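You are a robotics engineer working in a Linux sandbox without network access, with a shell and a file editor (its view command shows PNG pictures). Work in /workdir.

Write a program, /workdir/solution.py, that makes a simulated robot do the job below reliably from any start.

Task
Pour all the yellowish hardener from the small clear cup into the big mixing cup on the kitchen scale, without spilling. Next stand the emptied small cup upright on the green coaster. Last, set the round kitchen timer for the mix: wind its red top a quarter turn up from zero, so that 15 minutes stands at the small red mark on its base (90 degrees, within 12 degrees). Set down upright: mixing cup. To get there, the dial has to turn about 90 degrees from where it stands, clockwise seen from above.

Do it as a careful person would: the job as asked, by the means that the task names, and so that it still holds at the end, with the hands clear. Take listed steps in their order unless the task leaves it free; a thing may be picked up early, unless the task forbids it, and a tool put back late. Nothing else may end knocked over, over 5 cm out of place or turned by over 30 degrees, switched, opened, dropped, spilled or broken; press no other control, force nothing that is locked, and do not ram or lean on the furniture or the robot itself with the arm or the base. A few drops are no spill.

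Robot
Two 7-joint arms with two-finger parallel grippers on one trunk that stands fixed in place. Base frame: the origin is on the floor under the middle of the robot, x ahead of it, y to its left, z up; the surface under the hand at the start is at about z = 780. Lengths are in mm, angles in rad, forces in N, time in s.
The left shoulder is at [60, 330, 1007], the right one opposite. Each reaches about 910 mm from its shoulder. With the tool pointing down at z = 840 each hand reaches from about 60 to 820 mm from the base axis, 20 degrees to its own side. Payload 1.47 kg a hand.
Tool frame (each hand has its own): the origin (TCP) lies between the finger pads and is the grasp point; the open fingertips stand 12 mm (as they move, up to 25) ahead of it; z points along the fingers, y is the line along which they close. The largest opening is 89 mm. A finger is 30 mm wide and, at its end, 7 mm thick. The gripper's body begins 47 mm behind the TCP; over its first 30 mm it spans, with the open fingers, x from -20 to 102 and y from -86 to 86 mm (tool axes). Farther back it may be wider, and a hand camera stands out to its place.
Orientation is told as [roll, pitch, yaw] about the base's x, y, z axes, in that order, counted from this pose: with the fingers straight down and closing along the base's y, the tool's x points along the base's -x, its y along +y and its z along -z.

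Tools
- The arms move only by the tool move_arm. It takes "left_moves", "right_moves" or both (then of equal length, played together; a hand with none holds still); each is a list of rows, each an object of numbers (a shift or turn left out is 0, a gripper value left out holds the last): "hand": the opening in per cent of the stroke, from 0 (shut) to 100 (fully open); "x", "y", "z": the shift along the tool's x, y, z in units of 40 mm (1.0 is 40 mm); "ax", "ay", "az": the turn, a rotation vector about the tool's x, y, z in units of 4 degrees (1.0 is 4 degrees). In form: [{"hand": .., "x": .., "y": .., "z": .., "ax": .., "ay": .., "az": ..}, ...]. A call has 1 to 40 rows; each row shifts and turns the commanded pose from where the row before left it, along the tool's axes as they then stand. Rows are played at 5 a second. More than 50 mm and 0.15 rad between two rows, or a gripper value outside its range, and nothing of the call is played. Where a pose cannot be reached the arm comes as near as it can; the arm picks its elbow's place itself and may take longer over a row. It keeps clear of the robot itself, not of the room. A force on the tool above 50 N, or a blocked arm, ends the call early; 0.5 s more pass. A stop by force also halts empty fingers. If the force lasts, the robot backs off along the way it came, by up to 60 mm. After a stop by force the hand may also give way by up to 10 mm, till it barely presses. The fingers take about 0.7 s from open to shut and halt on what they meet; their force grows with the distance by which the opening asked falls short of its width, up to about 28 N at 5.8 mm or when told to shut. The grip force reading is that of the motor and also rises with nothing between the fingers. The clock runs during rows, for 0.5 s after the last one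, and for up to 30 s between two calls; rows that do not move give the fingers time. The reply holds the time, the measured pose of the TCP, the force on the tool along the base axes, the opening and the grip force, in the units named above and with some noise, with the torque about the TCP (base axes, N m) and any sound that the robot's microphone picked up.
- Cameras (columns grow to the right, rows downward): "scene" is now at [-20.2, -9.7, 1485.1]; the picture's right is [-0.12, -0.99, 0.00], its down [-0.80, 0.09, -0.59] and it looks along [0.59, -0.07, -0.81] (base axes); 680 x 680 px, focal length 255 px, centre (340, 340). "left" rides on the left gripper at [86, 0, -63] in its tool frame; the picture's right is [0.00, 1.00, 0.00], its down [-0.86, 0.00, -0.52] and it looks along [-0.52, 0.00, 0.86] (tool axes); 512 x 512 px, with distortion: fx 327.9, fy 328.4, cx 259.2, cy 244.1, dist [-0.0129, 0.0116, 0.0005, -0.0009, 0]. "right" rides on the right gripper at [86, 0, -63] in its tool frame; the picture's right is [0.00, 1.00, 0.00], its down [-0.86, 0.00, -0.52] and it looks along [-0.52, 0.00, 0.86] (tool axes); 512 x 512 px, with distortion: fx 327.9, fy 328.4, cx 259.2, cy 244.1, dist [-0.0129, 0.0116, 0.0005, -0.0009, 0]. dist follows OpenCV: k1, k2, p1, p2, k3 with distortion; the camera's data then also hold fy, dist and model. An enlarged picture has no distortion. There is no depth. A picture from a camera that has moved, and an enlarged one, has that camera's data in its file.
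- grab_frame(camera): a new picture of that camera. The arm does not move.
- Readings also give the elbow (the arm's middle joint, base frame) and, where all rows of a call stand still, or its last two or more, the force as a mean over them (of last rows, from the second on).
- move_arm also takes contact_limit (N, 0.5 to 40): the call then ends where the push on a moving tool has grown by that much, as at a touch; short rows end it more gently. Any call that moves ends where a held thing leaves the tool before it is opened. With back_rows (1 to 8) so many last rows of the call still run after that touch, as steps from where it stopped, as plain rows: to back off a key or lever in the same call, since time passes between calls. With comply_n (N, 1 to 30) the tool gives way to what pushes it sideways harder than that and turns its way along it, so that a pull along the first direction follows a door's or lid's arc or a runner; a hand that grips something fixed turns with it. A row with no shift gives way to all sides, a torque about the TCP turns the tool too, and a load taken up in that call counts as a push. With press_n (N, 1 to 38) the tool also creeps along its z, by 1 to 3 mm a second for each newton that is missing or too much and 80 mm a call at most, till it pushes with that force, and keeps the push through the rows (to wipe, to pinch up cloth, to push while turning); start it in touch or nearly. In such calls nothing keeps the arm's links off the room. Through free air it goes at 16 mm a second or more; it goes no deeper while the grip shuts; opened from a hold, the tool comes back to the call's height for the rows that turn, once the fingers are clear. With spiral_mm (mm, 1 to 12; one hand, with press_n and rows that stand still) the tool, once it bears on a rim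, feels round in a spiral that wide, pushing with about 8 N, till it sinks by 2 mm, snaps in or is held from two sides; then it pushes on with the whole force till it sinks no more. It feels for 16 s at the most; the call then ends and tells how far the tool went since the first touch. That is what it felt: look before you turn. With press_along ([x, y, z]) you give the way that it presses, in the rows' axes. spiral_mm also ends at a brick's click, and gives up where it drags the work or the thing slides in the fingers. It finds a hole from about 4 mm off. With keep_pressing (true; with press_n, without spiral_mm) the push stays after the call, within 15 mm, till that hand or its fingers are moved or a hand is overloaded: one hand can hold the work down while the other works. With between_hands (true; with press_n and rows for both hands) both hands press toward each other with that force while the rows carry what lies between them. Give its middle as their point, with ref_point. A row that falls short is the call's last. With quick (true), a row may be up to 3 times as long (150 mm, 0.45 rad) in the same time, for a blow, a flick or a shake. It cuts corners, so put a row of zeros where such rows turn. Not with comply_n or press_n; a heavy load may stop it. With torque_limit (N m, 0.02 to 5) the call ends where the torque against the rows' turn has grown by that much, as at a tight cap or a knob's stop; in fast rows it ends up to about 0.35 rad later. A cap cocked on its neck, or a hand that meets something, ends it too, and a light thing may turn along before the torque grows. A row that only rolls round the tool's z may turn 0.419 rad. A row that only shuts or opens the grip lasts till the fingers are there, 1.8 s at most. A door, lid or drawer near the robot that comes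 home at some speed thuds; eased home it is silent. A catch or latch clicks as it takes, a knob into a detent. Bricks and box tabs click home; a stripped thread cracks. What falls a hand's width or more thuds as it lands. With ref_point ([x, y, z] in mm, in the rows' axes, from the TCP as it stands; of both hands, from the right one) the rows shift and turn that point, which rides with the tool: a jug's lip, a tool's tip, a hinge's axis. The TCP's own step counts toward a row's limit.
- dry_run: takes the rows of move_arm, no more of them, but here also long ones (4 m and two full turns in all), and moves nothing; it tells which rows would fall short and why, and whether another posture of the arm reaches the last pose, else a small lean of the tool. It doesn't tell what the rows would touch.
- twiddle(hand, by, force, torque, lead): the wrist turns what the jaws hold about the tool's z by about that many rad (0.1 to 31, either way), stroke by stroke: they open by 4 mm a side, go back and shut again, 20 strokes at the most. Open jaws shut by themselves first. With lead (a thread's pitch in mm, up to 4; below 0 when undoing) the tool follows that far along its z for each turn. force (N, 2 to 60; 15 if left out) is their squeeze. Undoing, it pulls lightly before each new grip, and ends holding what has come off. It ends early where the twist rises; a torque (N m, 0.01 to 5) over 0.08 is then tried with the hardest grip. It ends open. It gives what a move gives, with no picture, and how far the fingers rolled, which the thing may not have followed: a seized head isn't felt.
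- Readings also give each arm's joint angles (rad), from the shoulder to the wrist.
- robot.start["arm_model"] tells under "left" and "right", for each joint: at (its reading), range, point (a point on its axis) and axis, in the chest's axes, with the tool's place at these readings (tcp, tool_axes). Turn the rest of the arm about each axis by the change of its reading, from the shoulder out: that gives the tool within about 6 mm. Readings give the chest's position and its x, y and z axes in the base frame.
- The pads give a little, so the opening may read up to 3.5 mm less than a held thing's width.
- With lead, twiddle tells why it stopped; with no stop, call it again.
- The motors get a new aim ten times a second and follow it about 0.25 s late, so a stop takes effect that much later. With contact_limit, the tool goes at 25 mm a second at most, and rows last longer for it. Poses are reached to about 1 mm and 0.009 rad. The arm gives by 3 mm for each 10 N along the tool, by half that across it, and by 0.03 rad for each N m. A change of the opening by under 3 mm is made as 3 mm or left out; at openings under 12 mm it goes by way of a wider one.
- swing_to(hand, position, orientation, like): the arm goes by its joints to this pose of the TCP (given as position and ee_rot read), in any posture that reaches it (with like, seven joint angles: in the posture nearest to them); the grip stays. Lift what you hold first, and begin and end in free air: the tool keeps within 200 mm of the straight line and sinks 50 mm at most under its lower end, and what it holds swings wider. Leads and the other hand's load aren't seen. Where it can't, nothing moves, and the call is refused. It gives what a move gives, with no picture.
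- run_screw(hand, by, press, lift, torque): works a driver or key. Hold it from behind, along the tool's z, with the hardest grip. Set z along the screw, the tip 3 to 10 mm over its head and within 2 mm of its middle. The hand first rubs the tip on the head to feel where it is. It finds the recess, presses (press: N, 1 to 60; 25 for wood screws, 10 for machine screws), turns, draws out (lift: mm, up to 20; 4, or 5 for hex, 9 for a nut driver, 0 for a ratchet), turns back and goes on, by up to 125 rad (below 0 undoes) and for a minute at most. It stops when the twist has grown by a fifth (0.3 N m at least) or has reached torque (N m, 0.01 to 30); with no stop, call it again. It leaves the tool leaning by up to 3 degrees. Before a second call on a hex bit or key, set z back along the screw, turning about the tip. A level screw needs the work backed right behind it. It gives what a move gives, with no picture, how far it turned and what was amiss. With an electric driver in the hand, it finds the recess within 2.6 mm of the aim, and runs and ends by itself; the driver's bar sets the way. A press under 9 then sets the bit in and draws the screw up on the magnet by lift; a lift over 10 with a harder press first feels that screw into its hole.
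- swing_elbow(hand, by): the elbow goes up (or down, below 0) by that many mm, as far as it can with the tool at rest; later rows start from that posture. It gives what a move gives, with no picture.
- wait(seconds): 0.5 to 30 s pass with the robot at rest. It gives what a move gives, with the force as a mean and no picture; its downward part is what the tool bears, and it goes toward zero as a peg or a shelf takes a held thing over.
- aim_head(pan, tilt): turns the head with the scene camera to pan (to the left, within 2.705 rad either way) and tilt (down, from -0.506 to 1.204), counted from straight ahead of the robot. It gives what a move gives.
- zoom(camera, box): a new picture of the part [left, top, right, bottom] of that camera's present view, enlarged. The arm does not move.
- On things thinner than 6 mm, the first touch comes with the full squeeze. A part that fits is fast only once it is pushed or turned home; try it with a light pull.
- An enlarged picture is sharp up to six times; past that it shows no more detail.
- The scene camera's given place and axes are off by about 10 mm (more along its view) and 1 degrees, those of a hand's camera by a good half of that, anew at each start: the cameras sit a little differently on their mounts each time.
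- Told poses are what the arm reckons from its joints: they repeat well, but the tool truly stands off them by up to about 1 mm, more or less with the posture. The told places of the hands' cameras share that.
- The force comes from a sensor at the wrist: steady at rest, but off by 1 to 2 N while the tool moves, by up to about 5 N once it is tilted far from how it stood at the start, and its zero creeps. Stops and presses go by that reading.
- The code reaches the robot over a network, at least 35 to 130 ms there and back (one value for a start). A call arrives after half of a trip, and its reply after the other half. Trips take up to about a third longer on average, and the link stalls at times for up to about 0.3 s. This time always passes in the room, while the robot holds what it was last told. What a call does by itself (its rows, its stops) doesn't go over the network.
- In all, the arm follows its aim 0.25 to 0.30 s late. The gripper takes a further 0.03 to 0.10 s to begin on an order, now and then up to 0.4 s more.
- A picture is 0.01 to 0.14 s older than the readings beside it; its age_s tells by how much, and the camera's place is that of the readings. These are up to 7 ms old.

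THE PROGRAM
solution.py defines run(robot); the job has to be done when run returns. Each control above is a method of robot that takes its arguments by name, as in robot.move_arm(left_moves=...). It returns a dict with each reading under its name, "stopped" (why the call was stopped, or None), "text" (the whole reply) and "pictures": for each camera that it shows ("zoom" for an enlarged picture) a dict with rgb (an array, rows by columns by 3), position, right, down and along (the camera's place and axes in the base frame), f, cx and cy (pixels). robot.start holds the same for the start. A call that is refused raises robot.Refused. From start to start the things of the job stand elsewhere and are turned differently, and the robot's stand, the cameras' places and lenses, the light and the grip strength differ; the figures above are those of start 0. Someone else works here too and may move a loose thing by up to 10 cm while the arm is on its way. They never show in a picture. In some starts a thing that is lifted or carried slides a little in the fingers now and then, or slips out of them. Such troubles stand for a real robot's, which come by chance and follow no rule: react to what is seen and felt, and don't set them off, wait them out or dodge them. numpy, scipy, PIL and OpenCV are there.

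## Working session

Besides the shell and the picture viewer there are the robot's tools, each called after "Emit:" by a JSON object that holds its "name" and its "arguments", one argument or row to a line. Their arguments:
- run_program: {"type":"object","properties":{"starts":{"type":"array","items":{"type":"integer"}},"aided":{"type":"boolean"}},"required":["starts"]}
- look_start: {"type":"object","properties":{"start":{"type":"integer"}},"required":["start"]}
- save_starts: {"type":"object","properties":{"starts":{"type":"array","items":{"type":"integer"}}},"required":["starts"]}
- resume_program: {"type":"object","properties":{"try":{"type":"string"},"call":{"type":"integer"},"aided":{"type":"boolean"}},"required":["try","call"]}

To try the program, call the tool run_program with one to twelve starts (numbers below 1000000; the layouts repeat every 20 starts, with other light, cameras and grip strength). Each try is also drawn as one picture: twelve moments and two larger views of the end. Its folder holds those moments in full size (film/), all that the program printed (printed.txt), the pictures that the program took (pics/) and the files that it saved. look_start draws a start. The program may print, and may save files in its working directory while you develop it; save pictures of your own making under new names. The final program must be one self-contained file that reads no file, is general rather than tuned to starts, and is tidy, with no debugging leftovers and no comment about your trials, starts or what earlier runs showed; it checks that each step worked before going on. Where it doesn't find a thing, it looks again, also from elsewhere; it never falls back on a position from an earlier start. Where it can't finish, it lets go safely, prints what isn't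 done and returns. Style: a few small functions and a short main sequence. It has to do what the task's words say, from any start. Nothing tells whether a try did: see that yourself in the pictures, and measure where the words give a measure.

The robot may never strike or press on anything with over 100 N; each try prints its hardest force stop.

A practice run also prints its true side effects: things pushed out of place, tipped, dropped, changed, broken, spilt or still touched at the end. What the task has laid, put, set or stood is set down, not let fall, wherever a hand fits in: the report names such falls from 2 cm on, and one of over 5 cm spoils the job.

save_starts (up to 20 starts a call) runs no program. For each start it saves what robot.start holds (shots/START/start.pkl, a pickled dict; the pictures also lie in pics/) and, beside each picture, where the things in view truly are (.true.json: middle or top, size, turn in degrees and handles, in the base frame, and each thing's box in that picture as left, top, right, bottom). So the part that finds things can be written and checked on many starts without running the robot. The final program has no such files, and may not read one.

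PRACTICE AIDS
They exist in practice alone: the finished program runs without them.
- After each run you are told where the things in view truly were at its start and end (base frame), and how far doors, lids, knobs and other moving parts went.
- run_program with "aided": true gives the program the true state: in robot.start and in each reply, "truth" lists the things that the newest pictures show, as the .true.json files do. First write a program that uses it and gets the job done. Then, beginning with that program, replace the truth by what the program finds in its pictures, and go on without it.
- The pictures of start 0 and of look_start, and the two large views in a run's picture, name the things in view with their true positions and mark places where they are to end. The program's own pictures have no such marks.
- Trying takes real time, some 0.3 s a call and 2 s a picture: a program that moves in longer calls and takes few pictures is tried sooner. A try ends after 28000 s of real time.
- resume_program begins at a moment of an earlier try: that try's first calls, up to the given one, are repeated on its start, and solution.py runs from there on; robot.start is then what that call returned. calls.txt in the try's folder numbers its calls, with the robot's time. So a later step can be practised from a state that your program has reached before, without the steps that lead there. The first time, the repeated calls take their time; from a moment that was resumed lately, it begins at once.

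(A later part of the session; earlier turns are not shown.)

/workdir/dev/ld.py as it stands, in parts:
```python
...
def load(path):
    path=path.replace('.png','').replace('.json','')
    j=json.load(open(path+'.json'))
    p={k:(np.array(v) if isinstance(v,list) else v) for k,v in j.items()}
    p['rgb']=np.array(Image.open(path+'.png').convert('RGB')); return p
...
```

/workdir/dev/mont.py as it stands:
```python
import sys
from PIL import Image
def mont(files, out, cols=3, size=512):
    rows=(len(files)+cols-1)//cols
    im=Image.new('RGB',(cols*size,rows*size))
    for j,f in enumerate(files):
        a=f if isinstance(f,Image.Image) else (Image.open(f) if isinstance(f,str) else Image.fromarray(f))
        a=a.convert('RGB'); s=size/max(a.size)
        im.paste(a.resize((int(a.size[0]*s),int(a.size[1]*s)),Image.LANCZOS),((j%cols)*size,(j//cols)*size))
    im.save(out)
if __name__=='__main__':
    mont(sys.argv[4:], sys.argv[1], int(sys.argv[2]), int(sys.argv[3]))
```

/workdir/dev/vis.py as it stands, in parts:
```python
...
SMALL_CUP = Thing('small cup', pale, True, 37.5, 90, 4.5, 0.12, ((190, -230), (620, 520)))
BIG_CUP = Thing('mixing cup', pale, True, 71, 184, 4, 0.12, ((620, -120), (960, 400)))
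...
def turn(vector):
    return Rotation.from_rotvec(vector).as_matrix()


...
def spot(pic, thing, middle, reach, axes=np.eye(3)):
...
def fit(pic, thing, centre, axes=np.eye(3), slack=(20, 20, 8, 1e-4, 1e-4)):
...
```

```bash
cd /workdir; ls runs/010_start4/pics | grep png | tr '\n' ' '; grep -n "LOOK" runs/010_start4/printed.txt | head -8 | cut -c1-150; cat > /tmp/v2.py <<'E'
import sys,time,glob; sys.path.insert(0,'/workdir/dev')
from vis import *; from ld import *
np.set_printoptions(suppress=True,precision=2,linewidth=150)
TH=SMALL_CUP._replace(radius=42)
for run in ('010_start2','010_start4'):
    d=f'/workdir/runs/{run}/pics/'
    cup=np.array([224,263,870.]) if run[-1]=='2' else np.array([463,24,870.])
    fs=sorted(glob.glob(d+'*_left.png'))[1:6]
    obs=[]
    for f in fs:
        pic=load(f); c,s=spot(pic,TH,cup,60); c2,_=fit(pic,TH,c); print(f[-12:],c-cup,'%.2f'%s,c2-cup,fit.n,fit.inl,'%.2f'%fit.rms)
        C=np.column_stack([pic['right'],pic['down'],pic['along']]); obs.append((pic['position'],C,(fit.sights-pic['position'])@C))
    def res(x):
        out=[]
        for p,C,s in obs:
            e=p+C@x[4:7]; r=s@(C@turn(x[7:10]/100)).T
            h=e+r*((x[2]-e[2])/r[:,2])[:,None]; out.append(np.linalg.norm(h-x[:3],axis=1)-x[3])
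        return np.r_[np.concatenate(out),0.3*x[4:7]/10,0.3*x[7:]]
    s=least_squares(res,np.r_[cup,42,np.zeros(6)],loss='cauchy',f_scale=0.5); print('centre',s.x[:3],'R',s.x[3],'mount',s.x[4:7],'deg',np.degrees(s.x[7:]/100),'med',np.median(np.abs(s.fun)))
E
python3 /tmp/v2.py; python3 dev/mont.py /tmp/m3.png 2 680 runs/010_start2/pics/003_zoom.png runs/010_start4/pics/003_zoom.png
```

```text
000_left.png 000_right.png 000_scene.png 002_scene.png 003_zoom.png 005_scene.png 008_left.png 011_left.png 014_left.png 016_left.png 018_left.png 021_left.png 024_left.png 026_left.png 029_left.png 031_left.png 033_left.png 035_left.png 037_left.png 041_left.png 044_left.png 046_left.png 049_left.png 051_left.png 054_left.png 055_scene.png 056_zoom.png 059_left.png 065_left.png 067_left.png 069_left.png 073_left.png 3:LOOK v0 t 8.5 cup [463.0, 24.0, 825.0] tilt 0 intool [-76.7   1.  206.6] w 89.0 g 0.1 coaster [314.0, -20.0, 784.0] big [849.0, 85.0, 882.0]
5:LOOK v1 t 13.9 cup [463.0, 24.0, 825.0] tilt 0 intool [-35.4 -15.9 108.8] w 89.0 g 0.0 coaster [314.0, -20.0, 784.0] big [849.0, 85.0, 882.0]
7:LOOK v2 t 19.1 cup [463.0, 24.0, 825.0] tilt 0 intool [-24.3  -0.5 120.8] w 89.0 g 0.2 coaster [314.0, -20.0, 784.0] big [849.0, 85.0, 882.0]
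9:LOOK v3 t 21.2 cup [463.0, 24.0, 825.0] tilt 0 intool [-51.1  -0.6 122.1] w 89.0 g 0.0 coaster [314.0, -20.0, 784.0] big [849.0, 85.0, 882.0]
11:LOOK pre t 22.6 cup [463.0, 24.0, 825.0] tilt 0 intool [12.3 -0.2 85. ] w 89.0 g 0.2 coaster [314.0, -20.0, 784.0] big [849.0, 85.0, 882.0]
13:LOOK at t 24.8 cup [463.0, 24.0, 825.0] tilt 0 intool [-6.6  0.9 13.9] w 89.0 g 0.1 coaster [314.0, -20.0, 784.0] big [849.0, 85.0, 882.0]
16:LOOK gripped t 27.9 cup [464.0, 24.0, 825.0] tilt 0 intool [-7.4  0.  15.2] w 72.3 g 16.6 coaster [314.0, -20.0, 784.0] big [849.0, 85.0, 882.0]
18:LOOK lift20 t 29.1 cup [463.0, 23.0, 843.0] tilt 0 intool [-6.5  0.4 15.9] w 72.3 g 16.7 coaster [314.0, -20.0, 784.0] big [849.0, 85.0, 882.0]
008_left.png [1. 5. 0.] 0.53 [ 0.39  4.57 11.71] 72 72 0.11
010_left.png [ 7. -1.  0.] 0.31 [ 1.92 -0.27 12.14] 72 71 0.06
012_left.png [1. 9. 0.] 0.32 [ 0.23  3.53 12.23] 72 71 0.07
015_left.png [4. 7. 0.] 0.37 [1.71 9.4  8.9 ] 72 71 0.10
017_left.png [-6.  0.  0.] 0.30 [1.31 8.49 8.54] 72 70 0.22
centre [223.   263.81 869.19] R 42.04263468481808 mount [ 1.68 -1.23 12.74] deg [ 0.57 -0.15 -0.55] med 0.14624805065924562
008_left.png [-2. -4.  0.] 1.00 [-1.79 -3.99 -2.21] 72 72 0.06
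011_left.png [-5. -1.  0.] 1.00 [-4.83 -0.3  -2.16] 72 71 0.09
014_left.png [-2. -4.  0.] 0.99 [-1.23 -3.8  -1.97] 72 71 0.07
016_left.png [-2. -3.  0.] 0.98 [-1.09 -3.29  0.44] 72 71 0.10
018_left.png [ 0. -3.  0.] 0.97 [-0.69 -3.86 -0.48] 72 70 0.17
centre [462.21  24.22 868.62] R 42.10483299609074 mount [ 0.39  3.9  -1.06] deg [ 0.   -0.46  0.04] med 0.1251968090830644
```

View /tmp/m3.png

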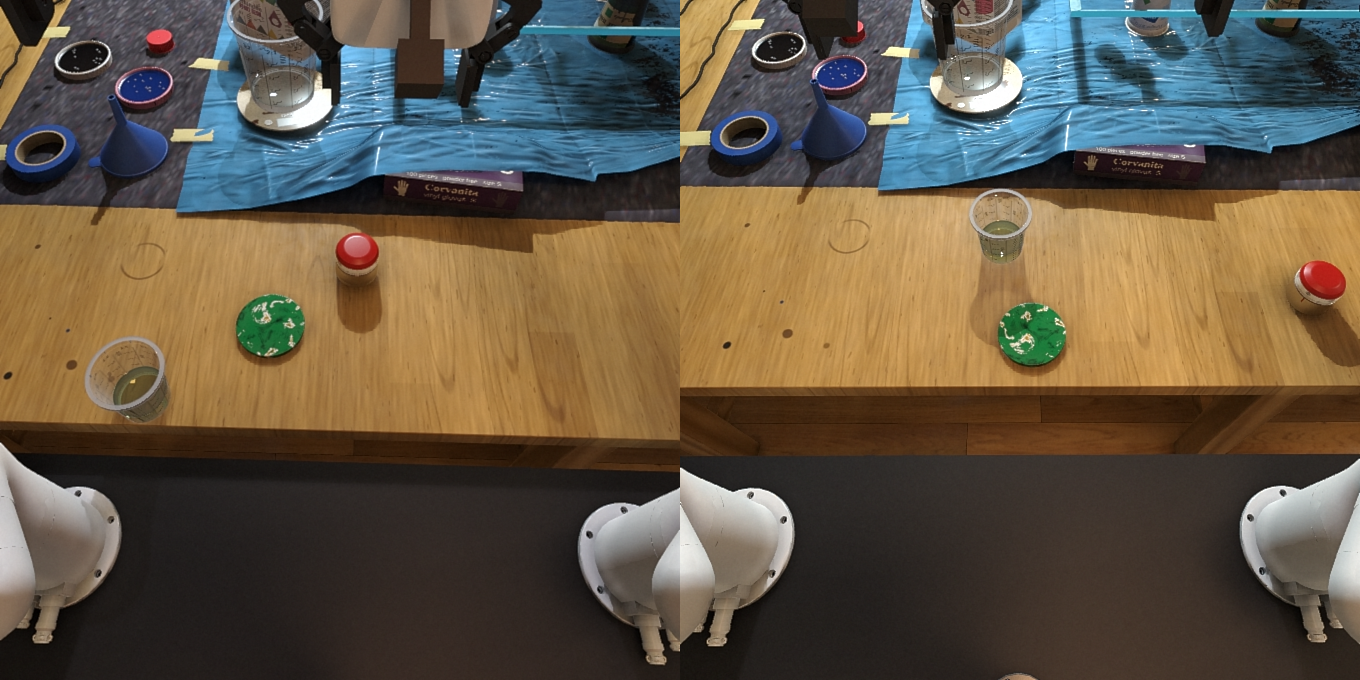

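```bash
cd /workdir; cat > /tmp/v3.py <<'E'
import sys,time,glob; sys.path.insert(0,'/workdir/dev')
from vis import *; from ld import *; from mont import mont
np.set_printoptions(suppress=True,precision=2,linewidth=150)
ims=[]
for run,ns in (('010_start2',('034','043','046','048','051','061')),('010_start4',('031','041','044','046','049','059'))):
    a=[];b=[]
    for n in ns:
        p=load(f'/workdir/runs/{run}/pics/{n}_left'); rgb=cv2.GaussianBlur(p['rgb'].astype(np.float32),(0,0),2)+10
        t=np.log(rgb[...,1]**2/rgb[...,0]/rgb[...,2]); a.append(p['rgb']); b.append(np.clip(t*200+50,0,255).astype(np.uint8))
    ims+=a+b
mont(ims,'/tmp/m4.png',6,260)
def corr(pic,m):
    C=np.column_stack([pic['right'],pic['down'],pic['along']]); Q=C@turn(np.radians(m[3:]))
    return dict(pic,position=pic['position']+C@m[:3],right=Q[:,0],down=Q[:,1],along=Q[:,2])
for run,m,big,ns in (('010_start2',[1.68,-1.23,12.74,.57,-.15,-.55],[799,135,963.],('032','034')),('010_start4',[.39,3.9,-1.06,0,-.46,.04],[849,85,963.],('029','031','033'))):
    for n in ns:
        pic=corr(load(f'/workdir/runs/{run}/pics/{n}_left'),np.array(m))
        r=[(spot(pic,BIG_CUP._replace(radius=R),np.array(big),60),R) for R in np.arange(68,82,1.)]
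        (c,s),R=max(r,key=lambda x:x[0][1]); print(run,n,pic['position'],R,c-big,'%.2f'%s,[round(x[0][1],2) for x in r])
E
python3 /tmp/v3.py
```

```text
010_start2 032 [ 487.99  181.1  1033.83] 68.0 [-60. -60.   0.] 0.00 [np.float32(0.0), np.float32(0.0), np.float32(0.0), np.float32(0.0), np.float32(0.0), np.float32(0.0), np.float32(0.0), np.float32(0.0), np.float32(0.0), np.float32(0.0), np.float32(0.0), np.float32(0.0), np.float32(0.0), np.float32(0.0)]
010_start2 034 [ 641.13  160.61 1088.04] 74.0 [-2.  2.  0.] 0.60 [np.float32(0.21), np.float32(0.23), np.float32(0.25), np.float32(0.3), np.float32(0.37), np.float32(0.6), np.float32(0.6), np.float32(0.58), np.float32(0.36), np.float32(0.27), np.float32(0.26), np.float32(0.26), np.float32(0.23), np.float32(0.22)]
010_start4 029 [ 456.51   48.07 1042.46] 68.0 [-60. -60.   0.] 0.00 [np.float32(0.0), np.float32(0.0), np.float32(0.0), np.float32(0.0), np.float32(0.0), np.float32(0.0), np.float32(0.0), np.float32(0.0), np.float32(0.0), np.float32(0.0), np.float32(0.0), np.float32(0.0), np.float32(0.0), np.float32(0.0)]
010_start4 031 [ 563.43   17.4  1062.06] 68.0 [-60. -60.   0.] 0.00 [np.float32(0.0), np.float32(0.0), np.float32(0.0), np.float32(0.0), np.float32(0.0), np.float32(0.0), np.float32(0.0), np.float32(0.0), np.float32(0.0), np.float32(0.0), np.float32(0.0), np.float32(0.0), np.float32(0.0), np.float32(0.0)]
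010_start4 033 [ 671.26   20.29 1095.45] 70.0 [-4. -5.  0.] 0.33 [np.float32(0.31), np.float32(0.32), np.float32(0.33), np.float32(0.33), np.float32(0.33), np.float32(0.33), np.float32(0.32), np.float32(0.32), np.float32(0.32), np.float32(0.31), np.float32(0.31), np.float32(0.31), np.float32(0.28), np.float32(0.27)]
```

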